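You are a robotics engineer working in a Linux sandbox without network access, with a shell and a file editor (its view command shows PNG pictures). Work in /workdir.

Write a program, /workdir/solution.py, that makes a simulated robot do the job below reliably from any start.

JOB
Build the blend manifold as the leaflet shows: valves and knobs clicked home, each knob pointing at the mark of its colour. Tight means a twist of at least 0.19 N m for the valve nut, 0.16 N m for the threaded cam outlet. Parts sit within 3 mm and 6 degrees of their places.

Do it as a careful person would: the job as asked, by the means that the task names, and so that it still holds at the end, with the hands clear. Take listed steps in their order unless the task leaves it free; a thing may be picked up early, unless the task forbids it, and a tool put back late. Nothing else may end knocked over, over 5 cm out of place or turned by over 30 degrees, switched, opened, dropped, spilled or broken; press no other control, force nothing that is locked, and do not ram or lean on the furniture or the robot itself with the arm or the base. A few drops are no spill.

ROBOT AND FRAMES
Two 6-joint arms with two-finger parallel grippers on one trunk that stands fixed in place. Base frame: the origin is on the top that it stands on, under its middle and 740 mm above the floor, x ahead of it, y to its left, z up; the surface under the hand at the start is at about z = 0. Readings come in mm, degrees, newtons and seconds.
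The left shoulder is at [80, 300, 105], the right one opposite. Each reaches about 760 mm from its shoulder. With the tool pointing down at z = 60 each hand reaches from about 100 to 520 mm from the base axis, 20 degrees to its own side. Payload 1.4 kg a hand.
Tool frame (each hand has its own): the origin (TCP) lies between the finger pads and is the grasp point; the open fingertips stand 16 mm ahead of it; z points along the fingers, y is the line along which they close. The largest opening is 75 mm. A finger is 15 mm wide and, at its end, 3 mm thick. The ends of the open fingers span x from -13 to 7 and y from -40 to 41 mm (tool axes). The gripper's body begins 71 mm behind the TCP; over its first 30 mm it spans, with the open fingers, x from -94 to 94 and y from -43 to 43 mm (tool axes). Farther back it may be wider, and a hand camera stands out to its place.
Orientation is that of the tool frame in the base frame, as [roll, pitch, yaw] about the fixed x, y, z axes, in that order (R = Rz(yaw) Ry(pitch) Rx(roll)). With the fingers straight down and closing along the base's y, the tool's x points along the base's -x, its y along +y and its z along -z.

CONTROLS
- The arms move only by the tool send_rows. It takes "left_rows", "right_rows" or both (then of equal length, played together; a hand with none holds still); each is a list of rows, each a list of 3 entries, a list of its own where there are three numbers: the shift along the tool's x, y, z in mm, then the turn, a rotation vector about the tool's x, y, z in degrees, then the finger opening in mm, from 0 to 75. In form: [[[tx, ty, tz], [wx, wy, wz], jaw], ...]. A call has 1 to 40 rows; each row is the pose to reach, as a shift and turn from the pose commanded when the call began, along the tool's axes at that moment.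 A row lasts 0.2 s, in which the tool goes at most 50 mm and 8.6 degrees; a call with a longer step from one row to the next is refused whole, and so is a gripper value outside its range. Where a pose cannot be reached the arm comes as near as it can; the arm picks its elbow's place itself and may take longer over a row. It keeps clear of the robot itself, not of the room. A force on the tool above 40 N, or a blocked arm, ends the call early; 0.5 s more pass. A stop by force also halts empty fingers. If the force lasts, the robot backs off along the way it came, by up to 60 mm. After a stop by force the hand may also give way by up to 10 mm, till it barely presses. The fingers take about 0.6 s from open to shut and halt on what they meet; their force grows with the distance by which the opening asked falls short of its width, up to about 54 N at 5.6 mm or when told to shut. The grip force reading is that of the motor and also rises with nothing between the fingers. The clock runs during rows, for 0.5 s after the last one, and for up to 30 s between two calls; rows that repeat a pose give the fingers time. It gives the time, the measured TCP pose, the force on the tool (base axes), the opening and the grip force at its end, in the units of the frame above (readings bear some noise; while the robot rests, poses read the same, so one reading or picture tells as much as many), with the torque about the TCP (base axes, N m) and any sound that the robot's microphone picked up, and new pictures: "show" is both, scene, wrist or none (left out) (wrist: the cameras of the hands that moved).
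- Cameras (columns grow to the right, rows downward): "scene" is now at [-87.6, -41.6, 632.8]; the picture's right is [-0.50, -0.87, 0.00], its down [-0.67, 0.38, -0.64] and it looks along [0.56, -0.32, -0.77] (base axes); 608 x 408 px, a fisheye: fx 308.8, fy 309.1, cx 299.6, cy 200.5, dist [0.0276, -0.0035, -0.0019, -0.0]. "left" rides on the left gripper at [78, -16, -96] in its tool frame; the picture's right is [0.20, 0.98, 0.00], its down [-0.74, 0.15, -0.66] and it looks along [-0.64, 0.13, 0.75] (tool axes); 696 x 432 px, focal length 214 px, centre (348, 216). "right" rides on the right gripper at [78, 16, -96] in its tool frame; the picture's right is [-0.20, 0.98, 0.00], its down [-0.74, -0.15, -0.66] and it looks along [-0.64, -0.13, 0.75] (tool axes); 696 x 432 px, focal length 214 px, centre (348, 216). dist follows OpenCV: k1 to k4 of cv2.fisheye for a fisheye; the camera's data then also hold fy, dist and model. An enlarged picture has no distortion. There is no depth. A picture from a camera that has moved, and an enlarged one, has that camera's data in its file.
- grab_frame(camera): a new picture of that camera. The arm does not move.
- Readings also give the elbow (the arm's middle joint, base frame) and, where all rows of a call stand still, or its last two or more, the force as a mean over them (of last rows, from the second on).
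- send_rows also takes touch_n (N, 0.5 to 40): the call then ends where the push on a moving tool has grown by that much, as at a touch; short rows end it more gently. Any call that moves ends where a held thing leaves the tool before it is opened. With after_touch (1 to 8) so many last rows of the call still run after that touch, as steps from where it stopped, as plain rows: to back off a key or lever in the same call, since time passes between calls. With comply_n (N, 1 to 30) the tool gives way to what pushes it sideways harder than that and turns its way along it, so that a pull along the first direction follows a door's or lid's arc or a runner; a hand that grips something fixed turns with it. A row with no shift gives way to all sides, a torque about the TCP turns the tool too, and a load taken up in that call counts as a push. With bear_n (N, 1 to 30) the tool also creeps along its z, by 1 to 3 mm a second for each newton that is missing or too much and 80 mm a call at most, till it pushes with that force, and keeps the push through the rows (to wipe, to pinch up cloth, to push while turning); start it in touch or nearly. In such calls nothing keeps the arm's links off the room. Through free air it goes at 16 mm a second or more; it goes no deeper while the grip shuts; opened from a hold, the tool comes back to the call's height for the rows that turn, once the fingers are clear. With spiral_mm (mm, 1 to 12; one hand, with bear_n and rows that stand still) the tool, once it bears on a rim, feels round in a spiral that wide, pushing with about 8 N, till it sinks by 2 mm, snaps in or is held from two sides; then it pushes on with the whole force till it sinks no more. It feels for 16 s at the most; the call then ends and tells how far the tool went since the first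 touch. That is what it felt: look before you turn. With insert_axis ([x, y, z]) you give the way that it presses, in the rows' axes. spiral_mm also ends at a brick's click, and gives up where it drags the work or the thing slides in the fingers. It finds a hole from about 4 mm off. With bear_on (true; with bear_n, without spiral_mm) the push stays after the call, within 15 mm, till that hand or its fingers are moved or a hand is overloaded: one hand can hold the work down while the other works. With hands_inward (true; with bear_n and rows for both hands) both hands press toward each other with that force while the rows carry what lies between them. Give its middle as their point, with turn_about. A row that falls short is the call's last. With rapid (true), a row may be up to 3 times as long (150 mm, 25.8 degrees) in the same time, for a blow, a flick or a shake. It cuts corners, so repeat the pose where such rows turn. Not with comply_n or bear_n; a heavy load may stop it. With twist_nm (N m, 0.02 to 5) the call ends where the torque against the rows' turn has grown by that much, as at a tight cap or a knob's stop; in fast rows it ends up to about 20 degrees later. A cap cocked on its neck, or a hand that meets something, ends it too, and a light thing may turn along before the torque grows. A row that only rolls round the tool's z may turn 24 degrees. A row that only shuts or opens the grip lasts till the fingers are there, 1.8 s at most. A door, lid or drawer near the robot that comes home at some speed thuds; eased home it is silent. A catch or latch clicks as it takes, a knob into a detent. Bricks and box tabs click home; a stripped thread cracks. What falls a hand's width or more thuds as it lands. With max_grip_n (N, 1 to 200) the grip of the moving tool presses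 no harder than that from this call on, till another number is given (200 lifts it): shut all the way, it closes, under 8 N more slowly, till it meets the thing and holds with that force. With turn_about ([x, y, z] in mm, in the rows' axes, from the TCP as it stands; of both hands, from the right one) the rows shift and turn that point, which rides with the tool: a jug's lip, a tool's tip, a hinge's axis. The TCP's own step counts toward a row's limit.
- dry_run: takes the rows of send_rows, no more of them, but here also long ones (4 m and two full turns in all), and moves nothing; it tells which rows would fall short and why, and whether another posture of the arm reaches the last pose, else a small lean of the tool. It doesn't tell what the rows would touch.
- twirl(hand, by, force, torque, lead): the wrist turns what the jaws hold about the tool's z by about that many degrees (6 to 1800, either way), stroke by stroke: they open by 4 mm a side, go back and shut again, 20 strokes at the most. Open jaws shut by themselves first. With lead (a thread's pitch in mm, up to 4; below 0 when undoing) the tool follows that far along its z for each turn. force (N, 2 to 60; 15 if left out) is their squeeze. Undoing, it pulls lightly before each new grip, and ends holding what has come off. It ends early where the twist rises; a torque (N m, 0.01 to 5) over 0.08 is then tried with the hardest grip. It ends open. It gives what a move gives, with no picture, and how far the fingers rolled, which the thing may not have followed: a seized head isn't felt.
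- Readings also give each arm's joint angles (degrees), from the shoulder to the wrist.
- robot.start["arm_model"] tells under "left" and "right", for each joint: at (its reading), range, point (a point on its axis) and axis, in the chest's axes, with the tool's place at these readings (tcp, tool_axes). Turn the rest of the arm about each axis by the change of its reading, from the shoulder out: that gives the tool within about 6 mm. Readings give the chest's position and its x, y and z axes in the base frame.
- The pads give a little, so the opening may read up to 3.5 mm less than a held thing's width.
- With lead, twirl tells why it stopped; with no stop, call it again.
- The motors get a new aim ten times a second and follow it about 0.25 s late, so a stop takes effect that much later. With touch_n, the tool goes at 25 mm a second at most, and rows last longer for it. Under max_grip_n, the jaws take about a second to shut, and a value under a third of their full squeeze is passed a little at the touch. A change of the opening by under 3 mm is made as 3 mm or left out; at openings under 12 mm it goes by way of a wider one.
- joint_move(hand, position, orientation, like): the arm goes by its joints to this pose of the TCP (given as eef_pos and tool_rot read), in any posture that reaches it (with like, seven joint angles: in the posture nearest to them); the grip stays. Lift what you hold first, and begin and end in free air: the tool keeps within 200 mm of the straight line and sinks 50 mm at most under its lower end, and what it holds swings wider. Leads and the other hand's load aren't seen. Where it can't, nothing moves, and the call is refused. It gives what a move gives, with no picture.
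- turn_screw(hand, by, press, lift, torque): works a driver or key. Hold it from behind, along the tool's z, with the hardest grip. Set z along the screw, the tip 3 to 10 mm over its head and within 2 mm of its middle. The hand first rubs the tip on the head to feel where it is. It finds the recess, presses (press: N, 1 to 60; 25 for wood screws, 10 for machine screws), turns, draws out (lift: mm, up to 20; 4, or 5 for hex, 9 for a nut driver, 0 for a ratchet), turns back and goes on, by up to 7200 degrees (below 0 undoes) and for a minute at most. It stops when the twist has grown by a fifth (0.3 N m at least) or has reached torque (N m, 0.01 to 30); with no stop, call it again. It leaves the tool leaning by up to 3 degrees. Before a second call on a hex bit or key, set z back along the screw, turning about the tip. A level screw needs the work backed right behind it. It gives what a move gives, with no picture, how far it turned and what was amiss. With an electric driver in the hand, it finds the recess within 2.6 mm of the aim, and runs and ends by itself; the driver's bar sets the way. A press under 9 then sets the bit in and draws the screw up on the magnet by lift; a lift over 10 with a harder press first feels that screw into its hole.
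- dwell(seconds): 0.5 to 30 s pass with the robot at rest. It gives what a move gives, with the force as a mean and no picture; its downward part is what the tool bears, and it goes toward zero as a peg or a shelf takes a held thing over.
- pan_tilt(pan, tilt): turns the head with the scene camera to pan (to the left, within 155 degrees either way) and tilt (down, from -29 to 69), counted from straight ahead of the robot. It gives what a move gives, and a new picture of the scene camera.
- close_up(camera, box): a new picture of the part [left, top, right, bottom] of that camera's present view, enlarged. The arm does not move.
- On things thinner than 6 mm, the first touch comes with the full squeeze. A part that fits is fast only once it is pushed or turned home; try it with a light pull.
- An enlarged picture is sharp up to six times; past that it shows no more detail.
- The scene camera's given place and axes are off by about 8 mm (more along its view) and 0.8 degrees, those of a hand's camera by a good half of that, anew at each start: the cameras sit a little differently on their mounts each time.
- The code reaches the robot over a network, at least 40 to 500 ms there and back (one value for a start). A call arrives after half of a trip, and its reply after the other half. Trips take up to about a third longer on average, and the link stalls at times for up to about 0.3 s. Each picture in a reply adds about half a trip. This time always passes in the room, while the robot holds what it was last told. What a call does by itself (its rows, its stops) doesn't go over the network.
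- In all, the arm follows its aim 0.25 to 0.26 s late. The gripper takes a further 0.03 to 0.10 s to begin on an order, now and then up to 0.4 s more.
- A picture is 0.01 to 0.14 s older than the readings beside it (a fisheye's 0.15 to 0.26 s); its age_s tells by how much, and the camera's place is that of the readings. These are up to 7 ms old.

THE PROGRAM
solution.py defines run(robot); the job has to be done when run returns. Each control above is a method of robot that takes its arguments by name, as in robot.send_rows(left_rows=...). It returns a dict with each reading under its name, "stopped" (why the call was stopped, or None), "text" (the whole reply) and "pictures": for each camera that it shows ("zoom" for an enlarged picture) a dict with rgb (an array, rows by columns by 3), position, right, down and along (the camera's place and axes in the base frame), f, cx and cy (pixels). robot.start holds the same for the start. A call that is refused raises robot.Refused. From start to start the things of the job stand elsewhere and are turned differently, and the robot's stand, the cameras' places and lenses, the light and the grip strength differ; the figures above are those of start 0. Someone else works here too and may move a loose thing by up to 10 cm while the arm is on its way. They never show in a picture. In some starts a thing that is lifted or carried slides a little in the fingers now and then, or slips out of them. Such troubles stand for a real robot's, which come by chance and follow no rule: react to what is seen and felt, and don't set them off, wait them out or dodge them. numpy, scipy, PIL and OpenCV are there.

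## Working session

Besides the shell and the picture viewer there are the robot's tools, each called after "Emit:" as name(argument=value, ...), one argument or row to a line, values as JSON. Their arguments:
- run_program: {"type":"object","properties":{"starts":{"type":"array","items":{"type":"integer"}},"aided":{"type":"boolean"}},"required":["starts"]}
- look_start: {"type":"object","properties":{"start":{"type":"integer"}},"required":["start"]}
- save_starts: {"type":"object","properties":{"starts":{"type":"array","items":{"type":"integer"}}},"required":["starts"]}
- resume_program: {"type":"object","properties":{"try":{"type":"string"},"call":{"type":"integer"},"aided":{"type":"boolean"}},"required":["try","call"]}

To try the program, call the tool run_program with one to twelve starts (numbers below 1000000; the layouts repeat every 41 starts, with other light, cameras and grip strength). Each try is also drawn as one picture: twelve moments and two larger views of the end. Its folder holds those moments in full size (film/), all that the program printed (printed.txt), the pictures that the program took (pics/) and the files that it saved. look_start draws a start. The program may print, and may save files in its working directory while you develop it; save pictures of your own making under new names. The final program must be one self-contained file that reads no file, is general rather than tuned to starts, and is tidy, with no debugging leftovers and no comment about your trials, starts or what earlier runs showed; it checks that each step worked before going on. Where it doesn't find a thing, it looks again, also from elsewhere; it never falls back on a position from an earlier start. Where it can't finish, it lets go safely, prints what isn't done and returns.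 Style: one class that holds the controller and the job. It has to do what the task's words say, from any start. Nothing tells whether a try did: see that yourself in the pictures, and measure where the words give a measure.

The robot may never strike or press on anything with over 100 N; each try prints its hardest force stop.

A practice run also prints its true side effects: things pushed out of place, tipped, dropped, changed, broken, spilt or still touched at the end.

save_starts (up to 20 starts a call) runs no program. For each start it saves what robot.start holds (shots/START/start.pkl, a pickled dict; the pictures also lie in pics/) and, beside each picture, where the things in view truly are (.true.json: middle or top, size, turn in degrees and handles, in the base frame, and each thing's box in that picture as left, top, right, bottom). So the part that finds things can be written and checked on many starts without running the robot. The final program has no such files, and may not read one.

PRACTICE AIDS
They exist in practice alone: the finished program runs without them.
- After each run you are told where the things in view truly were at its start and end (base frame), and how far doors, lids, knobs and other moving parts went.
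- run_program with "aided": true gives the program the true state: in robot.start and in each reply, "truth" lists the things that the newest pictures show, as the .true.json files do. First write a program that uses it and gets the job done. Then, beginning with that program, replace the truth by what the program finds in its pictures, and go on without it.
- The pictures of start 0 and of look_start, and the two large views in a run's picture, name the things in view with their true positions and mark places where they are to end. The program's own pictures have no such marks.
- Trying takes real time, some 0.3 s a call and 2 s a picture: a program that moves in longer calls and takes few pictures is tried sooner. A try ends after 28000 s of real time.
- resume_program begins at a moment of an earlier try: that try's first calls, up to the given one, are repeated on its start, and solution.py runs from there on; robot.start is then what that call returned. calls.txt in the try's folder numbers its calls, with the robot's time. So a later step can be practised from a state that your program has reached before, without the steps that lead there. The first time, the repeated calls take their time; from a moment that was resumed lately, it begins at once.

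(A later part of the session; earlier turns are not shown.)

```bash
cd /workdir && cat p5.py
```

```text
# ---------------------------------------------------------------- the controller and the job

# Doubt about each camera's errors: its mount and its base (shift, turn), then its arm's joint offsets and sag.
ERROR_SPREAD = np.array(2 * [[(3, 3, 6, 0.3, 0.3, 0.3), (6, 6, 2, 0.3, 0.7, 0.3), (0.7, 0.4, 0.4, 2, 2, 3), (0.05,) * 6]]
                        + [[(6, 6, 14, 0.7, 0.7, 0.7), (2, 2, 1, 0.2, 0.2, 0.2), (1,) * 6, (1,) * 6]])
SURVEY = ((190, 170), (470, 130), (190, -200), (470, -230), (150, -570), (450, -560), (700, -350))


class Setback(Exception):
    """A step went wrong in a way that a fresh look and another try may mend."""


class ManifoldBuilder:
    def __init__(self, robot):
        self.robot = robot
        self.reading = dict(robot.start)
        self.hands = [Record(name=name, side=side, root=frame(SHOULDERS[name]), jaw=75.0) for name, side in SIDES.items()]
        self.head = Record(name="scene", root=np.eye(4))
        self.cameras = [*self.hands, self.head]
        for camera in self.cameras:
            camera.lens = robot.start["pictures"][camera.name]
            camera.wood = wood_colour(camera.lens["rgb"])
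            camera.base, camera.errors = camera.root, np.zeros(ERROR_SPREAD.shape[1:])
        for hand in self.hands:
            hand.aim = tool_pose(hand, self.read_joints(hand))
            hand.mount = inverse(hand.aim) @ given_camera(hand.lens)
        self.sightings = []
        self.manifold = self.board = self.leaflet = self.table = None
        self.loose, self.seated = [], []
        self.held = None
        self.hand = self.hands[1]
        self.clicked, self.turned = False, 0
        self.setbacks = 0
        self.random = np.random.default_rng(0)

    # ------------------------------------------------------------ readings

    def call(self, control, **arguments):
        try:
            reply = getattr(self.robot, control)(**arguments)
        except self.robot.Refused as refusal:
            raise Setback(f"{control} was refused: {refusal}") from refusal
        self.reading.update(reply)
        self.clicked |= any(line.startswith("heard") and ("snap" in line or "click" in line)
                            for line in reply["text"].splitlines())
        return reply

    def read(self, hand, name):
        return self.reading[f"{hand.name}_{name}"]

    def read_joints(self, hand):
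        return np.delete(self.read(hand, "joint angles"), 2)

    def true_joints(self, hand, joints):
        torque = weight_torque(hand, joints)
        return joints + hand.errors[2] + (SAG + hand.errors[3]) * torque + PLAY * np.tanh(torque / 0.1)

    def joints_to_ask(self, hand, joints):
        return 2 * joints - self.true_joints(hand, joints)

    def joints(self, hand):
        return self.true_joints(hand, self.read_joints(hand))

    def tool(self, hand):
        return tool_pose(hand, self.joints(hand))

    def push(self, hand):
        """How hard the tool presses down."""
        return self.read(hand, "contact_force")[2]

    def is_holding(self, hand, kind):
        return -4.5 < self.read(hand, "width") - WIDTHS[kind] < 0.3

    # ------------------------------------------------------------ motion

    def send(self, hand, poses, **options):
        """Runs the tool through poses as the motors count them; tells why it stopped early, if it did."""
        while len(poses):
            rows = offset(inverse(hand.aim) @ np.array(poses[:40]))
            rows = rows[:np.argmax(np.r_[np.linalg.norm(rows[:, 3:], axis=1) > 165, True])]
            arguments = {hand.name + "_rows": [[row[:3].tolist(), row[3:].tolist(), float(hand.jaw)] for row in rows]}
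            stopped = self.call("send_rows", **arguments, **options)["stopped"]
            hand.aim, poses = poses[len(rows) - 1], poses[len(rows):]
            reached = tool_pose(hand, self.read_joints(hand))
            if stopped or "bear_n" in options:
                hand.aim = reached
            elif not len(poses) and abs(self.push(hand)) < 4:
                lag = offset(inverse(hand.aim) @ reached).reshape(2, 3)
                excess = np.clip(1 - np.array([1.2, 0.6]) / (np.linalg.norm(lag, axis=1) + 1e-9), 0, 1)
                hand.aim = hand.aim @ frame(*(lag * excess[:, None]))
            if self.held and self.held.hand is hand and not self.is_holding(hand, self.held.kind):
                raise Setback(f"the {self.held.kind} slipped in the fingers")
            if stopped:
                return stopped
        return None

    def run_joints(self, hand, stations):
        path = joint_path(hand, [joints_for(hand, hand.aim), *self.joints_to_ask(hand, np.array(stations))])
        stopped = self.send(hand, tool_pose(hand, np.vstack([path, path[-1]])))
        if stopped:
            raise Setback("a move was stopped: " + stopped)

    def run_line(self, hand, end, pace, **options):
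        """Goes straight to a pose as the motors count it, by pace mm a row."""
        step = offset(inverse(hand.aim) @ end)
        count = int(max(np.linalg.norm(step[:3]) / pace, np.linalg.norm(step[3:]) / 4)) + 1
        shares = np.r_[np.arange(1, count + 1) / count, 1]
        return self.send(hand, [hand.aim @ frame(*(share * step).reshape(2, 3)) for share in shares], **options)

    def asked(self, hand, tools):
        """The poses to ask for so that the tool truly gets to these."""
        joints = joints_for(hand, tools)
        if np.isnan(joints).any():
            raise Setback("a pose is out of reach")
        return tool_pose(hand, self.joints_to_ask(hand, joints))

    def glide(self, hand, tool, pace=12, **options):
        return self.run_line(hand, self.asked(hand, tool), pace, **options)

    def shift(self, hand, way, pace=12, **options):
        return self.run_line(hand, shifted(hand.aim, way), pace, **options)

    def settle(self, hand, tool, tolerance=1.5):
        """Goes to a pose in free air and takes out what friction leaves over."""
        self.glide(hand, tool)
        for _ in range(4):
            gap = tool[:3, 3] - self.tool(hand)[:3, 3]
            if np.linalg.norm(gap * (1, 1, 0.3)) < tolerance:
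                break
            self.shift(hand, 0.7 * gap)
        if distance(tool[:3, 3], self.tool(hand)[:3, 3]) > 5:
            raise Setback("the hand does not get to its place")

    def approach(self, hand, tool):
        """Goes slowly toward a pose until the tool meets something. Friction can feign a touch, so it tries twice."""
        for force in (7, 12):
            if not self.glide(hand, tool, 2, touch_n=force):
                break
        self.ease(hand)

    def rise(self, hand):
        """Draws the hand straight back from its work, as far as it reaches."""
        tools = np.array([backed_off(self.tool(hand), length) for length in (LIFT, 25, 15, 5)])
        self.glide(hand, tools[np.argmax(joint_room(joints_for(hand, tools)) > 1)])

    def ease(self, hand):
        """Rises till the tool hardly presses."""
        for _ in range(3):
            if self.push(hand) < 4:
                break
            self.shift(hand, UP * (self.push(hand) - 2) / 3)

    def set_jaw(self, hand, jaw, **options):
        hand.jaw = min(jaw, 75)
        self.send(hand, [hand.aim] * 3, **options)

    def obstacles(self, without=None):
        things = [solid.points for solid in STAND] + [circle(55, 370, hand.base[:3, 3]) for hand in self.hands]
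        things.append(carried(self.manifold, block("wall", (400, 700), (-1500, 1500), (800,)).points))
        things += [carried(self.leaflet, block("step", (front - 12, 205), (-222, 222), (top,)).points)
                   for front, top in ((0, 46), (22, 100), (48, 155), (76, 210), (104, 268))]
        placed = [(MANIFOLD, self.manifold)] + [(PARTS[part.kind], part.pose) for part in self.loose + self.seated
                                                if part is not without]
        if self.board is not None:
            placed.append((BOARD, self.board))
        return obstacle_map(things + [carried(pose, solid.points) for model, pose in placed for solid in model.solids])

    def travel(self, hand, goal, margin=14):
        """Goes to these joint angles by the shortest of some ways that keeps clear of everything."""
        def detours(joints):
            tucked = np.r_[joints[0], TUCKED[1:5], joints[5]]
            tool = tool_pose(hand, joints)
            escapes = joints_for(hand, np.array([shifted(tool, way) for way in (
                55 * UP, 35 * UP - 35 * tool[:3, 2], 25 * UP, -45 * tool[:3, 2])]))
            escapes = escapes[joint_room(escapes) > 2][:2]
            return [[], [joints + 0.35 * (tucked - joints)], [tucked]] + [
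                [escape, *rest] for escape in escapes for rest in ([], [tucked])]

        obstacles, start, best = self.obstacles(), self.joints(hand), (np.inf, None)
        for leaving in detours(start):
            for arriving in detours(goal):
                stations = [start, *leaving, *arriving[::-1], goal]
                path = np.vstack([start, joint_path(hand, stations, (9, 4))])
                room = room_for(obstacles, hand, path, hand.jaw, self.held)
                if room.min() > min(room[0], room[-1], 3) - 1.5 and len(path) + (margin - room).clip(0).sum() < best[0]:
                    best = (len(path) + (margin - room).clip(0).sum(), stations[1:])
        if best[1] is None:
            raise Setback("there is no clear way")
        self.run_joints(hand, best[1])

    def tuck(self, hand):
        """Draws the hand up and in, and swings the arm out of the scene camera's way."""
        swing = self.joints(hand)[0]
        if abs(swing - PARKED[0]) > 10:
            self.run_joints(hand, [np.r_[swing, TUCKED[1:]], np.r_[PARKED[0], TUCKED[1:]], PARKED])

    def park(self, hand):
        if abs(self.joints(hand)[0] - PARKED[0]) > 10:
            self.travel(hand, np.r_[self.joints(hand)[0], TUCKED[1:]])
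            self.tuck(hand)

    def take_turn(self, hand):
        """Leaves the table to this hand."""
        self.park(self.hands[hand is self.hands[0]])
        self.hand = hand
        if abs(self.joints(hand)[0] - PARKED[0]) <= 10:
            self.run_joints(hand, [np.r_[PARKED[0], TUCKED[1:]], np.r_[-50, TUCKED[1:]]])

    # ------------------------------------------------------------ looking

    def camera_pose(self, camera, source):
        """True pose of a camera; the source is its arm's joint readings, or the scene camera's given pose."""
        if camera is self.head:
            pose = camera.base @ source
        else:
            pose = tool_pose(camera, self.true_joints(camera, source)) @ camera.mount
        return pose @ frame(*camera.errors[0].reshape(2, 3))

    def look(self, camera, box=None):
        """A new view, with the mask of the pixels that the robot hides."""
        if box is None:
            picture = self.call("grab_frame", camera=camera.name)["pictures"][camera.name]
        else:
            picture = self.call("close_up", camera=camera.name, box=[int(side) for side in box])["pictures"]["zoom"]
        source = given_camera(picture) if camera is self.head else self.read_joints(camera)
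        view = make_view(picture, self.camera_pose(camera, source), camera.wood)
        view.owner, view.source, view.arms = camera, source, silhouette(view, STAND, np.eye(4), 14)
        view.fingers = np.zeros_like(view.arms)
        for hand in self.hands:
            frames, gripper = link_frames(hand, self.joints(hand)), fingers(self.read(hand, "width")) + PALM
            if hand is camera:
                view.fingers = silhouette(view, gripper, frames[-1], 1.2)
                bodies = zip(LINK_SOLIDS[:2], frames)
            else:
                bodies = [*zip(LINK_SOLIDS, frames), (gripper + camera_solids(hand.side), frames[-1])]
            for solids, pose in bodies:
                view.arms |= silhouette(view, solids, pose, 14)
        view.hidden = view.arms | view.fingers
        if self.leaflet is not None:
            grey = silhouette(view, MANIFOLD.solids, self.manifold, 4)
            if self.board is not None:
                grey |= silhouette(view, BOARD.solids, self.board, 4)
            view.maps["black"] = np.maximum(view.maps["black"], view.maps["glossy black"].clip(0, 1) * ~grey)
        return view

    def zoom(self, hand, points, margin):
        """An enlarged view of these points and a margin in mm round them."""
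        lens, size = hand.lens, np.array(hand.lens["rgb"].shape[1::-1])
        local = carried(inverse(self.camera_pose(hand, self.read_joints(hand))), points)
        pixels = pixels_of(Record(f=lens["f"], middle=np.array([lens["cx"], lens["cy"]])), local).clip(0, size)
        span = np.ptp(pixels, axis=0) + 2 * margin * lens["f"] / max(local[:, 2].mean(), 50)
        half = size * np.clip((span / size).max(), 1 / 6, 1) / 2
        middle = np.clip((pixels.min(0) + pixels.max(0)) / 2, half, size - half)
        return self.look(hand, np.r_[middle - half, middle + half])

    def look_from_head(self, place, span=200):
        sight = np.r_[place[:2], 0] - self.head.lens["position"]
        tilt = np.degrees(np.arctan2(-sight[2], np.linalg.norm(sight[:2])))
        picture = self.call("pan_tilt", pan=float(heading_of(sight)), tilt=float(min(tilt, 68)))["pictures"]["scene"]
        lens = Record(camera=given_camera(picture), f=picture["f"], middle=np.array([picture["cx"], picture["cy"]]))
        middle = np.clip(project(lens, np.r_[place[:2], 0]), span / 2, np.array(picture["rgb"].shape[1::-1]) - span / 2)
        return self.look(self.head, np.r_[middle - span / 2, middle + span / 2])

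    def covered(self, view, parts, margin=2):
        """The pixels that the robot, what it holds, or these parts hide."""
        hidden = view.hidden
        if self.held:
            parts = [*parts, Record(kind=self.held.kind, pose=self.tool(self.held.hand) @ self.held.hold)]
        for part in parts:
            hidden = hidden | silhouette(view, PARTS[part.kind].solids, part.pose, margin)
        return hidden

    def manifold_sides(self, view):
        return silhouette(view, MANIFOLD.solids, self.manifold, 2.5) & ~silhouette(view, MANIFOLD.prints[:1], self.manifold, 0)

    def clutter(self, view):
        """The pixels where no loose part is to be sought."""
        table = silhouette(view, [self.table], np.eye(4), 0) | silhouette(view, MANIFOLD.prints[:1], self.manifold, 0)
        leaflet = silhouette(view, LEAFLET.solids, self.leaflet, 10)
        if view.owner is self.head:
            table &= ~silhouette(view, MANIFOLD.solids, self.manifold, 4)
        return self.covered(view, self.seated, 4) | self.manifold_sides(view) | leaflet | ~table

    def level_at(self, view, pixel):
        """Height of the top on which a part rests that shows at this pixel."""
        for pose, model, top in ((self.manifold, MANIFOLD.prints[0], BLOCK_TOP), (self.board, BOARD.solids[0], BOARD_TOP)):
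            if pose is not None:
                place = carried(inverse(pose), on_plane(view, pixel, top + 10))[:2]
                if (place > model.points.min(0)[:2] - 6).all() and (place < model.points.max(0)[:2] + 6).all():
                    return top
        return 0

    def sight_board(self, view):
        """Takes the board's place anew from a view, so that it agrees with what else the view shows."""
        hidden = self.clutter(view)
        shown = visible(project(view, carried(self.board, BOARD.points)), hidden).mean()
        if shown > 0.15 and distance(view.camera[:3, 3], self.board[:3, 3]) < 300:
            match = slide_match(view, hidden, BOARD, self.board @ turned("z", (-3, 0, 3)), 2.5, 20)
            fit = fit_edges(view, hidden, BOARD, match.pose, (5, 5, 2, 1, 1, 2), 6, False)
            if fit.support > 0.5 and fit.hits > 60:
                self.board = posed(fit.pose[:3, 3] * (1, 1, 0), heading_of(fit.pose[:3, 0]))

    def observe(self, view):
        """Brings the board's place and the list of loose parts up to date with a view."""
        def is_plain(part):
            sight = view.camera[:3, 3] - part.pose[:3, 3]
            return np.linalg.norm(sight) < 2 * view.f and sight[2] > 0.4 * np.linalg.norm(sight)

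        if self.board is not None and view.owner is not self.head:
            self.sight_board(view)
        hidden = self.clutter(view)
        found = [part for part in find_parts(view, hidden, self.level_at) if is_plain(part)
                 and min(distance(part.pose[:3, 3], hand.base[:3, 3]) for hand in self.hands) < 760]
        for part in list(self.loose):
            twins = [new for new in found if distance(new.pose[:3, 3], part.pose[:3, 3]) < 20]
            shown = visible(project(view, carried(part.pose, PART_POINTS[part.kind])), hidden).mean()
            if is_plain(part) and shown > 0.9 or any(new.seen >= min(part.seen, 0.9) for new in twins):
                self.loose = [other for other in self.loose if other is not part]
            else:
                found = [new for new in found if all(new is not twin for twin in twins)]
        self.loose += found

    def viewpoints(self, hand, target, near, far, margin):
        """Joint angles from which the hand's camera sees a point past its fingers, and its lines of sight."""
        count, uniform = 5000, self.random.uniform
        tools = turned("z", uniform(0, 360, count)) @ DOWNWARD @ turned("y", uniform(-55, 30, count))
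        tools = tools @ turned("x", uniform(-30, 30, count))
        rays = np.c_[uniform(-0.55, 0.55, count), uniform(-0.6, -0.1, count), np.ones(count)]
        rays *= (uniform(near, far, count) / np.linalg.norm(rays, axis=1))[:, None]
        tools = shifted(tools, target - np.einsum("nij,nj->ni", tools[:, :3, :3], carried(hand.mount, rays)))
        joints, eyes = joints_for(hand, tools), carried(tools, hand.mount[:3, 3])
        keep = np.flatnonzero((joint_room(joints) > 8) & (eyes[:, 2] - target[2] > 0.4 * np.linalg.norm(rays, axis=1)))
        obstacles = self.obstacles()
        keep = keep[room_for(obstacles, hand, joints[keep], 75) > margin]
        if not len(keep):
            raise Setback("the hand finds no place to look from")
        sights = eyes[keep] - target
        beam = target + sights[:, None] * np.linspace(0.2, 0.7, 12)[:, None]
        return joints[keep], sights, room_at(obstacles, beam).min(1)

    def go_and_look(self, hand, target, slant=20, length=170, near=None):
        """Brings the hand's camera to where it sees a point from about this slant and distance."""
        self.take_turn(hand)
        joints, sights, beam_room = self.viewpoints(hand, target, 0.85 * length, 2 * length, 18)
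        lengths = np.linalg.norm(sights, axis=1)
        slants = np.degrees(np.arccos(sights[:, 2] / lengths))
        way = abs(joints - (self.joints(hand) if near is None else near)).sum(1)
        costs = abs(slants - slant) / 6 + abs(lengths - length) / 35 + (20 - beam_room).clip(0) / 3 + way / 70
        self.travel(hand, joints[np.argmin(costs + self.doubt(costs.shape))])

    def doubt(self, size):
        """Chance added to costs, so that a step that has failed is tried in another way."""
        return self.random.uniform(0, 0.8 * min(self.setbacks, 5), size)

    # ------------------------------------------------------------ calibration

    def sight(self, view, fit, anchor):
        """Keeps what a fit of one of the anchors or of the "fingers" says about the camera's pose."""
        noise = [0.5] * 3 + [0.12] * 3 if anchor in ANCHORS else [0.3] * 3 + [0.2] * 3
        covariance = inverse(fit.information + 1e-4 * np.eye(6)) + np.diag(noise) ** 2
        self.sightings.append(Record(camera=view.owner, source=view.source, anchor=anchor,
                                     pose=inverse(fit.pose) @ view.camera, weight=inverse(np.linalg.cholesky(covariance))))

    def calibrate(self):
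        """Finds the errors of arms and cameras, and the anchors' places, that best explain all sightings."""
        groups = [group for camera in self.cameras for anchor in (*ANCHORS, "fingers")
                  if (group := [entry for entry in self.sightings if entry.camera is camera and entry.anchor == anchor])]
        anchors = sorted(set(ANCHORS) & {entry.anchor for entry in self.sightings})

        def misfit(values):
            errors, places = np.split(values, [ERROR_SPREAD.size])
            for camera, own in zip(self.cameras, errors.reshape(ERROR_SPREAD.shape) * ERROR_SPREAD):
                camera.errors, camera.base = own, camera.root @ frame(*own[1].reshape(2, 3))
            terms, poses = [errors], {}
            for anchor, (x, y, heading, *slant) in zip(anchors, places.reshape(-1, 5)):
                setattr(self, anchor, posed((x, y, 0), heading))
                poses[anchor] = getattr(self, anchor) @ frame(turn=(*slant, 0))
                terms.append(np.divide(slant, (0.1, 0.4) if anchor == "manifold" else 0.1))
            for group in groups:
                camera, anchor, sources = group[0].camera, group[0].anchor, np.array([entry.source for entry in group])
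                pose = poses[anchor] if anchor in poses else tool_pose(camera, self.true_joints(camera, sources))
                seen, reckoned = pose @ np.array([entry.pose for entry in group]), self.camera_pose(camera, sources)
                gaps = np.c_[(seen - reckoned)[:, :3, 3], offset(seen @ inverse(reckoned))[:, 3:]]
                terms.append(np.einsum("nij,nj->ni", [entry.weight for entry in group], gaps).ravel())
            return np.concatenate(terms)

        aims = [inverse(hand.base) @ hand.aim for hand in self.hands]
        values = np.r_[np.ravel([camera.errors for camera in self.cameras] / ERROR_SPREAD),
                       np.ravel([(*offset(getattr(self, anchor))[[0, 1, 5]], 0, 0) for anchor in anchors])]
        slopes, weights = approx_fprime(values, misfit, 1e-4), 1
        for _ in range(8):
            values -= np.linalg.solve(weights * slopes.T @ slopes, weights * slopes.T @ misfit(values))
            weights = 1 / np.hypot(1, misfit(values) / 2.5)
        for hand, aim in zip(self.hands, aims):
            hand.aim = hand.base @ aim

    def sight_anchor(self, view, anchor):
        """Finds an anchor near its known place in a view, and calibrates with it."""
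        model, eye = ANCHORS[anchor], view.camera[:3, 3]
        match = slide_match(view, view.hidden, model, getattr(self, anchor) @ turned("z", (-5, 0, 5)), 3, 45)
        fit = fit_edges(view, view.hidden, model, match.pose, (12, 12, 12, 2.5, 2.5, 2.5), 8, False, eye)
        is_found = fit.support > 0.55 and fit.hits > 90
        if is_found:
            self.sight(view, fit, anchor)
            self.calibrate()
        return is_found

    def sight_fingers(self, hand, jaw):
        self.set_jaw(hand, jaw)
        tips, tool = shape(fingers(self.read(hand, "width"))[:4]), self.tool(hand)
        view = self.zoom(hand, carried(tool, tips.points), 12)
        hidden = view.arms | silhouette(view, fingers(self.read(hand, "width"))[4:], tool, 4)
        fit = fit_edges(view, hidden, tips, tool, (5, 5, 5, 0.5, 0.5, 0.5), 8, pivot=view.camera[:3, 3])
        if fit.support > 0.5:
            self.sight(view, fit, "fingers")
            self.calibrate()

    def tour(self, hand, anchor, stops):
        """Shows an anchor to a hand's camera from postures that differ widely; tells how often it was found."""
        points = carried(getattr(self, anchor), ANCHORS[anchor].prints[0].points)
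        size = distance(points[0], points[-1])
        joints, sights, _ = self.viewpoints(hand, points.mean(0), 100 + size / 3, 150 + size, 60)
        steep = np.argsort(-sights[:, 2] / np.linalg.norm(sights, axis=1))[:max(len(joints) * 2 // 3, 12)]
        joints, chosen = joints[steep], [0]
        scaled = joints / (20, 20, 25, 25, 25, 60)
        while len(chosen) < stops:
            chosen.append(np.argmax(np.linalg.norm(scaled[:, None] - scaled[chosen], axis=2).min(1)))
        postures, seen = list(joints[chosen]), 0
        while postures:
            self.travel(hand, postures.pop(np.argmin([abs(posture - self.joints(hand)).max() for posture in postures])), 55)
            seen += self.sight_anchor(self.zoom(hand, points, 35), anchor)
        return seen

    def calibrate_arm(self, hand):
        """Shows the fingers to the hand's camera, then the manifold and the board."""
        self.take_turn(hand)
        self.travel(hand, np.r_[35, TUCKED[1:]])
        for jaw in (40, 75):
            self.sight_fingers(hand, jaw)
        if self.tour(hand, "manifold", 8) < 4:
            raise Setback(f"the {hand.name} camera does not make out the manifold")
        if self.board is not None:
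            self.tour(hand, "board", 5)

    def beside_manifold(self, view):
        """Brings a scene view up to date with the calibration; gives the mask of all but the table round the manifold."""
        view.camera = self.camera_pose(self.head, view.source)
        off_table = ~silhouette(view, [self.table], np.eye(4), 0)
        return view.hidden | off_table | silhouette(view, MANIFOLD.solids, self.manifold, 5)

    def find_leaflet(self, overview):
        hidden = self.beside_manifold(overview)
        self.leaflet = self.manifold @ frame((195, 0, 0))
        for reach, turns in ((150, np.arange(-24, 25, 4)), (30, np.arange(-4, 5))):
            self.leaflet = slide_match(overview, hidden, LEAFLET, self.leaflet @ turned("z", turns), 5, reach).pose

    def find_board(self, overview):
        board = find_grey(overview, self.beside_manifold(overview), BOARD, BOARD_TOP)
        if board is not None:
            view = self.look_from_head(board[:3, 3], 115)
            fits = [fit_edges(view, view.hidden, BOARD, pose, (5, 5, 0.3, 0.1, 0.1, 4), 6)
                    for pose in board @ turned("z", (0, 180))]
            self.board = max(fits, key=lambda fit: fit.hits).pose
            self.sight_anchor(view, "board")

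    def find_manifold(self):
        """Looks for the manifold from the head, in several directions if need be; gives the view that shows it."""
        for place in ((400, -170), (400, 100), (300, -450), (650, -170)):
            overview = self.look_from_head(place, 380)
            self.table = table_outline([overview])
            off_table = ~silhouette(overview, [self.table], np.eye(4), 0)
            self.manifold = find_grey(overview, overview.hidden | off_table, MANIFOLD, BLOCK_TOP)
            if self.manifold is not None and self.sight_anchor(self.look_from_head(self.manifold[:3, 3], 170), "manifold"):
                return overview
        raise Setback("the manifold is not to be seen")

    def prepare(self):
        for hand in self.hands:
            self.tuck(hand)
        overview = self.find_manifold()
        self.find_leaflet(overview)
        self.find_board(overview)
        for hand in self.hands[::-1]:
            self.calibrate_arm(hand)
        self.park(self.hand)
        views = [self.look_from_head(place) for place in SURVEY]
        self.table = table_outline(views)
        self.find_leaflet(overview)
        for view in views:
            self.observe(view)
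```

```bash
cd /workdir && cat p6.py
```

```text
    # ------------------------------------------------------------ planning

    def seat(self, y, height):
        return self.manifold @ posed((0, y, height), 180)

    def table_margin(self, points):
        """How far points lie inside the table's edge."""
        edges = ConvexHull(self.table.points[:, :2]).equations
        return -(points[..., :2] @ edges[:, :2].T + edges[:, 2]).max(-1)

    def stages(self, obstacles, kind, on_edge):
        """Some poses in which a part could be set down on a free spot of the table."""
        points, room = plan_points()[::5, ::5].reshape(-1, 3), obstacles[0][1][::5, ::5].ravel()
        room = np.minimum(room, self.table_margin(points) - 50)
        reaches = np.array([np.linalg.norm((points - hand.base[:3, 3])[:, :2], axis=1) for hand in self.hands])
        spots = []
        for reach in (reaches.max(0), *reaches, reaches.max(0), *reaches, reaches.max(0)):
            merits = room.clip(0, 100) - (abs(reach - 330) - 80).clip(0) + self.random.uniform(0, 15, len(room))
            merits[(room < 40) | (points[:, 0] < 110)] -= 1000
            spots.append(points[np.argmax(merits)])
            room = np.minimum(room, np.linalg.norm(points - spots[-1], axis=1) / 2 + 25)
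        rests = STAGING_RESTS.get(kind, RESTS[kind]) + (TUMBLED[kind][:1] if on_edge else ())
        return [pose for spot in spots for tilt, height in rests
                for pose in resting_poses(kind, spot + height * UP, tilt)[::3]]

    def plan(self, part, y):
        """The first move of the best way to a seat: hand, hold and goal. It may stop twice for a new hold."""
        def costs_at(pose, lift=LIFT):
            return np.concatenate([grips_at(obstacles, hand, kind, pose, holds, lift).costs for hand in self.hands])

        kind, obstacles = part.kind, self.obstacles(without=part)
        holds, drawbacks = holds_of(kind, is_tumbled(part))
        drawbacks = np.tile(drawbacks, 2) + self.doubt(2 * len(holds))
        heights, switching = HEIGHTS[kind], np.repeat([hand is not self.hand for hand in self.hands], len(holds))
        first, last = costs_at(part.pose) + drawbacks + switching, 2 * costs_at(self.seat(y, heights.low), heights.look - heights.low)
        routes = [(first + last, None)]
        if first.min() + last.min() + STOP_COST < routes[0][0].min():
            stages = self.stages(obstacles, kind, is_tumbled(part))
            middle = np.array([costs_at(stage) for stage in stages])
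            onward = (middle + drawbacks + last).min(1) + STOP_COST
            onward = np.minimum(onward, ((middle[:, None] + middle + drawbacks).min(2) + onward).min(1) + STOP_COST)
            routes += [(first + costs + rest + distance(stage[:3, 3], part.pose[:3, 3]) / 400, stage)
                       for stage, costs, rest in zip(stages, middle, onward)]
        costs, stage = min(routes, key=lambda route: route[0].min())
        best = np.argmin(costs if np.isfinite(costs.min()) else first)
        return Record(part=part, hand=self.hands[best // len(holds)], hold=holds[best % len(holds)], stage=stage, cost=costs[best])

    def best_grip(self, hand, kind, pose, hold, lift=LIFT, without=None):
        grips = grips_at(self.obstacles(without), hand, kind, pose, hold[None], lift)
        if not np.isfinite(grips.costs[0]):
            raise Setback(f"there is no room to hold the {kind} that way")
        return grips.tools[0], grips.jaws[0]

    def nearest_hand(self, place):
        return min(self.hands, key=lambda hand: max(distance(place, hand.base[:3, 3]), 480) + (hand is not self.hand))

    # ------------------------------------------------------------ finding parts

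    def lookouts(self):
        """Places for the hands' cameras to search: first those that the scene camera cannot see."""
        places = [carried(self.manifold, (100, y, 0)) for y in (100, -100)]
        places += [carried(self.manifold, (0, y, BLOCK_TOP)) for y in (-70, 70)]
        places += [(x, y * side, 0) for side in (-1, 1) for x, y in ((120, 430), (190, 330))]
        places += [(x, y * side, 0) for side in (-1, 1) for x, y in ((200, 120), (420, 150), (450, 450), (250, 650))]
        return np.array(places + [carried(self.manifold, (-110, 0, 0))], float)

    def candidates(self, kind):
        """The loose parts of a kind; if none is known, it looks again from the head and then with the hands."""
        def known():
            return [part for part in self.loose if part.kind == kind]

        if not known() or self.setbacks % 2:
            self.park(self.hand)
            for place in SURVEY:
                self.observe(self.look_from_head(place))
        for place in self.lookouts():
            if known():
                break
            hand = self.nearest_hand(place)
            with suppress(Setback):
                self.go_and_look(hand, place, 15, 250)
                self.observe(self.look(hand))
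        if not known():
            raise Setback(f"no {kind} is to be seen")
        return known()

    def inspect(self, part, hand):
        """Measures a part from close by, and takes note of what lies round it; None if it is gone."""
        place = part.pose[:3, 3]
        self.go_and_look(hand, place)
        self.observe(self.look(hand))
        nearest = min(self.loose, key=lambda other: distance(other.pose[:3, 3], place), default=None)
        if nearest is not None and distance(nearest.pose[:3, 3], place) < 18:
            place = nearest.pose[:3, 3]
            self.loose = [other for other in self.loose if other is not nearest]
        view = self.zoom(hand, place[None], 48)
        kinds, pixel = KINDS_OF_COLOUR[PARTS[part.kind].solids[0].colour], project(view, place)
        hidden = self.clutter(view) | self.covered(view, self.loose)
        found = match_part(view, hidden, kinds, pixel, self.level_at(view, pixel), True)
        if found is not None:
            self.loose.append(found)
        return found if found is not None and found.kind == part.kind else None

    def find_seat(self, hand, y):
        """A view of a seat, and the manifold's pose as the hand now reckons it."""
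        view = self.zoom(hand, carried(self.seat(y, BLOCK_TOP), circle(80, 0)), 0)
        parts = self.seated + [part for part in self.loose if part.pose[2, 3] > BLOCK_TOP]
        hidden = self.covered(view, parts) | silhouette(view, MANIFOLD.solids[2:5], self.manifold, 1) & ~silhouette(
            view, MANIFOLD.prints[4:7], self.manifold, 3)
        fit = fit_edges(view, hidden, MANIFOLD, self.manifold, (1.5, 1.5, 1, 0.3, 0.3, 0.4), 4, False, self.seat(y, BLOCK_TOP)[:3, 3])
        return view, fit.pose if fit.support > 0.45 else self.manifold

    def examine(self, kind, y):
        """The part of this kind that is seen on a seat; None if there is none."""
        heights = HEIGHTS[kind]
        place = self.seat(y, max(heights.home, BOSS_TOP))[:3, 3]
        hand = self.nearest_hand(place)
        self.go_and_look(hand, place, 0 if kind == "ball" else 38 if kind in COLOURS else 50)
        view, manifold = self.find_seat(hand, y)
        view = seen_from(self.zoom(hand, place[None], 40), manifold)
        if kind == "ball":
            top = np.all([silhouette(view, [lathe("any", disc)], frame((0, y, 0)), 0)
                          for disc in ((4.5, heights.home + 6), (8.5, BOSS_TOP))], axis=0) & ~view.hidden
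            if top.sum() < 30:
                raise Setback("the camera does not see into the bore")
            rim = silhouette(view, MANIFOLD.prints[:1], np.eye(4), 0) & (view.maps["grey"] > 0.6)
            ratio = np.median(view.rgb[top]) / np.median(view.rgb[rim])
            self.note = ratio
            return Record(kind=kind, pose=self.seat(y, heights.home)) if ratio > 0.2 else None
        model = PARTS[kind]
        model = shape(model.solids[1:], model.prints[:1]) if kind in ("valve", "outlet") else model
        turns = np.arange(0, 360, 10) if kind in COLOURS else [180]
        fits = []
        for height in sorted({heights.home, heights.set_on, heights.set_on + 6}):
            match = slide_match(view, view.hidden, model, posed((0, y, height), turns), 1.25, 2)
            if match.likeness > 0.55:
                match.pose[:3, 3], wobble = (0, y, height), 1 if height == heights.home else 5
                fits.append(fit_edges(view, view.hidden, model, match.pose, (0.5, 0.5, 4, wobble, wobble, 8),
                                      pivot=np.array([0, y, min(height, BOSS_TOP) if kind == "valve" else height])))
        best = max(fits, key=lambda fit: fit.support, default=None)
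        return Record(kind=kind, pose=self.manifold @ best.pose, seen=1) if best is not None and best.support > 0.4 else None

    # ------------------------------------------------------------ picking and placing

    def shut_on(self, hand, kind):
        self.set_jaw(hand, 0, max_grip_n=20 if kind == "ball" else 200)
        if not self.is_holding(hand, kind):
            raise Setback(f"the fingers did not shut on the {kind}")

    def grip(self, part, hand, hold):
        """Shuts the hand on a part, after a last look at it; gives the opening that it came with."""
        kind = part.kind
        tool, jaw = self.best_grip(hand, kind, part.pose, hold, without=part)
        self.take_turn(hand)
        hand.jaw = jaw
        self.travel(hand, joints_for(hand, backed_off(tool, LIFT)))
        view = self.zoom(hand, carried(part.pose, PART_POINTS[kind]), 15)
        others = [other for other in self.loose if other is not part]
        hidden = self.covered(view, others) | self.manifold_sides(view) & (part.pose[2, 3] < BLOCK_TOP)
        match = slide_match(view, hidden, PARTS[kind], part.pose[None], 1.25, 14)
        sight, shift = (match.pose - view.camera)[:3, 3], (match.pose - part.pose)[:3, 3]
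        shift -= sight * (shift @ sight) / (sight @ sight) * (1 - sight[2] ** 2 / (sight @ sight)) ** 2
        wobble = 4 if part.pose[2, 3] > BOSS_TOP else 0.5
        fit = fit_edges(view, hidden, PARTS[kind], shifted(part.pose, shift), (2.5, 2.5, 2.5, wobble, wobble, 2))
        if fit.support < 0.4 or distance(fit.pose[:3, 3], part.pose[:3, 3]) > 10:
            raise Setback(f"the {kind} is no longer where it was")
        tool = shifted(tool, (fit.pose - part.pose)[:3, 3])
        self.settle(hand, backed_off(tool, 16))
        self.approach(hand, tool)
        if distance(tool[:3, 3], self.tool(hand)[:3, 3]) > 5:
            raise Setback(f"the fingers met something on the way to the {kind}")
        hold = shifted(hold, (0, 0, (tool - self.tool(hand))[:3, 3] @ tool[:3, 2]))
        self.shut_on(hand, kind)
        self.loose, self.held = others, Record(kind=kind, hand=hand, hold=hold, is_tumbled=is_tumbled(part))
        return jaw

    def pick(self, part, hand, hold):
        self.grip(part, hand, hold)
        self.rise(hand)
        self.check_hold()

    def check_hold(self):
        """Measures how the part lies in the fingers."""
        kind, hand, hold = self.held.kind, self.held.hand, self.held.hold
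        view = self.zoom(hand, carried(self.tool(hand) @ hold, PART_POINTS[kind]), 12)
        axes = turned("y", np.degrees(np.arctan2(hold[0, 2], hold[2, 2])))
        turns = (0.01, 0.01, 0.01) if kind == "ball" else (0.7, 6, 6 if kind in COLOURS else 0.01)
        fit = fit_edges(seen_from(view, self.tool(hand) @ axes), view.hidden, PARTS[kind], inverse(axes) @ hold,
                        (1.5, 0.5, 1.5, *turns), 4)
        if fit.support > 0.4:
            self.held.hold = axes @ fit.pose

    def held_pose(self):
        return self.tool(self.held.hand) @ self.held.hold

    def tool_for(self, goal):
        """The nearest tool pose that has the held part at the goal."""
        return lined_up(self.held.kind, self.held_pose(), goal) @ inverse(self.held.hold)

    def let_go(self, hand, jaw):
        self.ease(hand)
        self.held = None
        self.set_jaw(hand, jaw)
        self.rise(hand)

    def set_down(self, stage):
        kind, hand = self.held.kind, self.held.hand
        tool, jaw = self.best_grip(hand, kind, stage, self.held.hold)
        self.travel(hand, joints_for(hand, backed_off(tool, LIFT)))
        self.check_hold()
        self.glide(hand, self.tool_for(shifted(stage, 12 * UP)))
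        self.approach(hand, self.tool_for(shifted(stage, -5 * UP)))
        if self.held_pose()[2, 3] > stage[2, 3] + 7:
            raise Setback(f"something is in the way of the {kind}")
        self.loose.append(Record(kind=kind, pose=stage, seen=1))
        self.let_go(hand, jaw)
        return self.loose[-1]

    def lower_onto_seat(self, y, radius):
        """Lowers the held part onto its seat; if it meets the rim, tries again on a circle round the spot."""
        def goal(height, aside=(0, 0, 0)):
            return self.tool_for(manifold @ posed(np.add(aside, (0, y, height)), 180))

        kind, hand, heights = self.held.kind, self.held.hand, HEIGHTS[self.held.kind]
        self.check_hold()
        manifold = self.find_seat(hand, y)[1]
        self.settle(hand, goal(heights.clear))
        for aside in (np.zeros(3), *circle(radius, 0, count=6)[[0, 3, 1, 4, 2, 5]]):
            self.settle(hand, goal(heights.near, aside), 0.6)
            self.approach(hand, goal(heights.set_on - 3 * (kind != "ball"), aside))
            if (inverse(manifold) @ self.held_pose())[2, 3] < heights.set_on + 3.5:
                return True
        self.glide(hand, goal(heights.look))
        return False

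    def insert(self, y):
        """Puts the held part on its seat, and presses it home if it is one that clicks and the hand stands steeply."""
        kind, hand, heights = self.held.kind, self.held.hand, HEIGHTS[self.held.kind]
        tool, jaw = self.best_grip(hand, kind, self.seat(y, heights.low), self.held.hold, heights.look - heights.low)
        self.travel(hand, joints_for(hand, shifted(tool, (heights.look - heights.low) * UP)))
        self.clicked, self.turned = False, 0
        if not any(self.lower_onto_seat(y, radius) for radius in (1.8, 3.2)):
            raise Setback(f"the {kind} does not go onto its seat")
        if kind in CLICKING and tilt_of(self.tool(hand)) > 180 - STEEP:
            self.press(hand, heights)
        self.seated.append(Record(kind=kind, pose=self.seat(y, heights.home if kind == "ball" else heights.set_on)))
        self.let_go(hand, jaw)

    def press(self, hand, heights):
        for force in (18, 30):
            if not self.clicked:
                self.ease(hand)
                self.shift(hand, -UP * (heights.set_on - heights.home + force), 1.5, touch_n=force)

    def press_from_above(self, part, y):
        """Takes a new hold on a part that has only been set on its seat, and presses it home."""
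        self.seated[-1] = part
        move = self.plan(part, y)
        jaw = self.grip(part, move.hand, move.hold)
        upright, foot = self.seat(y, 0), PARTS[part.kind].points[:, 2].min() * UP
        upright[:3, 3] = carried(self.held_pose(), foot) - foot
        self.glide(move.hand, self.tool_for(upright))
        self.press(move.hand, HEIGHTS[part.kind])
        self.let_go(move.hand, jaw)

    def shove(self, part):
        """Pushes a part that cannot be taken where it lies to where it can, with the shut fingertips."""
        others, everything = self.obstacles(without=part), self.obstacles()
        points, place = carried(part.pose, PART_POINTS[part.kind]), part.pose[:3, 3]
        floor, lengths = max(points[:, 2].min(), 0), np.linspace(0, SHOVE, 10)
        plan = next(distances for top, distances in others if top > floor + 4)
        best = Record(cost=np.inf)
        can_roll = 45 < tilt_of(part.pose) < 135
        headings = heading_of(part.pose[:3, 2]) + np.array([0, 180, 15, 195, -15, 165]) if can_roll else np.arange(0, 360, 20)
        for way in turned("z", headings)[:, :3, 0]:
            room = plan[tuple(cells_of(points + lengths[:, None, None] * way).T)]
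            overlap = (room == 0).mean(0)
            if overlap.max() > overlap[0] + 0.05 or self.table_margin(place + SHOVE * way) < 45:
                continue
            behind = ((place - points) @ way).max() + 14
            start, moved = frame(np.r_[(place - behind * way)[:2], floor + 9]), shifted(part.pose, SHOVE * way)
            merit = self.awkwardness(part, moved) - min(room[:, -1].min(), 25) / 10
            for hand in self.hands:
                grips = grips_at(everything, hand, "ball", start, hold_of("ball", 0)[None])
                tools = np.array([shifted(grips.tools[0], length * way) for length in np.linspace(0, SHOVE + 10, 8)])
                joints = joints_for(hand, tools)
                if (merit + grips.costs[0] < best.cost and joint_room(joints).min() > 2
                        and room_for(others, hand, joints, 0).min() > 0):
                    best = Record(cost=merit + grips.costs[0], hand=hand, tools=tools, pose=moved)
        if not np.isfinite(best.cost):
            raise Setback(f"there is no way to take the {part.kind} to its seat")
        hand = best.hand
        self.take_turn(hand)
        hand.jaw = 0
        self.travel(hand, joints_for(hand, backed_off(best.tools[0], LIFT)))
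        self.approach(hand, best.tools[0])
        self.glide(hand, shifted(self.tool(hand), (best.tools[-1] - best.tools[0])[:3, 3] + UP), 3, touch_n=12)
        self.shift(hand, (best.tools[0] - best.tools[1])[:3, 3])
        self.rise(hand)
        part.pose = best.pose

    def bring(self, kind, y, part):
        """Brings this part, or else one of its kind, to a seat; it is set down on the way where it needs a new hold."""
        is_measured = part is not None
        for _ in range(12):
            part = part or min(self.candidates(kind), key=self.awkwardness)
            move = self.plan(part, y)
            hand = move.hand if np.isfinite(move.cost) else self.nearest_hand(part.pose[:3, 3])
            if not is_measured or hand is not self.hand and part.pose[2, 3] < BOSS_TOP:
                part = self.inspect(part, hand)
                is_measured = part is not None
            elif not np.isfinite(move.cost):
                self.shove(part)
                is_measured = False
            else:
                self.pick(part, hand, move.hold)
                if move.stage is None:
                    return self.insert(y)
                part, is_measured = self.set_down(move.stage), False
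        raise Setback(f"the {kind} does not get to its seat")

    def awkwardness(self, part, pose=None):
        """How hard it is to take a part where it lies, or in another pose."""
        obstacles, (holds, drawbacks) = self.obstacles(without=part), holds_of(part.kind, is_tumbled(part))
        costs = [grips_at(obstacles, hand, part.kind, part.pose if pose is None else pose, holds).costs + drawbacks
                 for hand in self.hands]
        return min(np.min(costs), 20) + float(self.doubt(()))

    # ------------------------------------------------------------ screwing

    def plan_stroke(self, part, y):
        """Hand, hold and headings of the longest stroke that turns a part on its seat."""
        obstacles, headings, best = self.obstacles(without=part), np.arange(540, -180, -3), Record(merit=-np.inf)
        for hand in self.hands:
            for lean in (0, -10, 10, -20, 20, -30, 30, -40, 40):
                hold = hold_of(part.kind, lean)
                tools = self.seat(y, HEIGHTS[part.kind].home) @ turned("z", headings) @ inverse(hold)
                joints = joints_for(hand, tools)
                free = np.minimum(joint_room(joints), joint_room(joints_for(hand, backed_off(tools, LIFT)))) > 5
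                free[free] = room_for(obstacles, hand, joints[free], WIDTHS[part.kind] + 16) > 1
                stroke = max(np.split(headings, np.flatnonzero(~free)), key=len)[1:]
                merit = min(len(stroke), 51) - 1.5 * abs(lean) - 3 * (hand is not self.hand)
                if len(stroke) > 10 and merit > best.merit:
                    best = Record(merit=merit, hand=hand, hold=hold, headings=stroke[max(len(stroke) - 51, 0) // 2:][:51])
        if not np.isfinite(best.merit):
            raise Setback(f"there is no room to turn the {part.kind}")
        return best.hand, best.hold, best.headings

    def twist(self, hand):
        return self.read(hand, "torque")[2]

    def screw(self, part, y):
        """Screws a part down stroke by stroke, until the twist shows that it is tight."""
        def tools(headings):
            sunk = np.minimum(PITCH * (self.turned + stroke[0] - headings) / 360, heights.set_on - heights.home)
            seats = shifted(posed((0, y, heights.set_on), 180 + headings), -np.multiply.outer(sunk, UP))
            return manifold @ seats @ inverse(hold)

        def heading():
            angle = heading_of((inverse(manifold) @ self.tool(hand) @ hold)[:3, 0]) - 180
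            return stroke.mean() + wrapped(angle - stroke.mean())

        def turn(headings, **options):
            stopped = self.send(hand, self.asked(hand, shifted(tools(headings), -UP * (self.turned < 100))), **options)
            if not self.is_holding(hand, kind):
                raise Setback(f"the fingers slid off the {kind}")
            return stopped

        kind, heights, manifold = part.kind, HEIGHTS[part.kind], self.manifold
        hand, hold, stroke = self.plan_stroke(part, y)
        self.take_turn(hand)
        hand.jaw = jaw = WIDTHS[kind] + 16
        self.travel(hand, joints_for(hand, backed_off(tools(stroke[0]), LIFT)))
        manifold = self.find_seat(hand, y)[1]
        self.settle(hand, backed_off(tools(stroke[0]), 16))
        self.approach(hand, tools(stroke[0]))
        running, strain = [0.08], 0
        while strain < 5:
            if self.turned > THREAD + OVERRUN:
                raise Setback(f"the {kind} turns without getting tight")
            self.settle(hand, tools(stroke[0]))
            self.shut_on(hand, kind)
            start = heading()
            free = stroke[self.turned + start - stroke < THREAD - 100]
            if len(free) > 6 and not turn(np.r_[free[:4], free[5::2], free[-1]], twist_nm=0.15):
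                running.append(self.twist(hand))
            angle = heading() if len(free) < len(stroke) or heading() > stroke[-1] + 8 else stroke[-1]
            while angle > stroke[-1] and strain < 5:
                angle -= 2 if self.twist(hand) > np.median(running) + 0.07 else 6
                turn(np.array([angle] * 2), twist_nm=0.3)
                excess = self.twist(hand) - np.median(running)
                strain += (excess > 0.17) + 5 * (excess > 0.33)
            self.turned += start - heading()
            self.set_jaw(hand, jaw)
            if strain < 5:
                self.send(hand, self.asked(hand, tools(np.r_[np.arange(heading(), stroke[0], 7.5), stroke[0]])))
        self.rise(hand)

    # ------------------------------------------------------------ the job

    def sits_right(self, part):
        """Whether a part on its seat is home, or ready to be screwed down."""
        heights, pose = HEIGHTS[part.kind], inverse(self.manifold) @ part.pose
        if part.kind in THREADED:
            return pose[2, 3] < heights.set_on + 3.5 and self.turned < THREAD + OVERRUN
        if part.kind in COLOURS:
            return self.clicked and pose[2, 3] < heights.home + 4 and abs(heading_of(-pose[:3, 0])) < 12
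        return pose[2, 3] < heights.home + 3.5

    def attempt(self, number):
        """Does a step of the leaflet, from wherever an earlier attempt has left it, and checks it."""
        kind, y = STEPS[number]
        part = self.examine(kind, y) if self.setbacks else None
        if part is None or not self.sits_right(part):
            del self.seated[number:]
            self.bring(kind, y, part)
            part = self.examine(kind, y)
            if part is not None and kind in CLICKING and not self.clicked:
                self.press_from_above(part, y)
                part = self.examine(kind, y)
            if part is None or not self.sits_right(part):
                raise Setback(f"the {kind} does not sit right")
        self.seated[number:] = [part]
        if kind in THREADED:
            self.screw(part, y)
            part = self.examine(kind, y)
            if part is None or part.pose[2, 3] > HEIGHTS[kind].home + 3:
                raise Setback(f"the {kind} is not screwed home")
        self.seated[number:] = [Record(kind=kind, pose=self.seat(y, HEIGHTS[kind].home))]

    def put_away(self):
        """Sets the held part down wherever that is easiest."""
        kind, hand, obstacles = self.held.kind, self.held.hand, self.obstacles()
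        stages = self.stages(obstacles, kind, self.held.is_tumbled)
        costs = [grips_at(obstacles, hand, kind, stage, self.held.hold[None]).costs[0] for stage in stages]
        self.set_down(stages[np.argmin(costs + self.doubt(len(costs)))])

    def recover(self):
        """Empties the hand safely and draws it back."""
        hand = self.hand
        for _ in range(3):
            if self.held and self.is_holding(hand, self.held.kind):
                with suppress(Setback):
                    self.rise(hand)
                    self.put_away()
        self.held = None
        with suppress(Setback):
            self.set_jaw(hand, hand.jaw or self.read(hand, "width") + 10)
            self.rise(hand)

    def insist(self, step, *arguments):
        """Runs a step, and runs it again after each setback; the last setback is passed on."""
        self.clicked = False
        for self.setbacks in range(ATTEMPTS):
            try:
                return step(*arguments)
            except Setback as setback:
                print(f"Setback: {setback}.")
                self.recover()
        raise Setback("a step has failed again and again")

    def build(self):
        done = 0
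        try:
            self.insist(self.prepare)
            while done < len(STEPS):
                self.insist(self.attempt, done)
                done += 1
            print("The manifold is built.")
        except Setback as setback:
            print(f"Stopped, as {setback}. Not fitted:", ", ".join(kind for kind, _ in STEPS[done:]))
        with suppress(Setback):
            self.park(self.hand)


def run(robot):
    ManifoldBuilder(robot).build()
```

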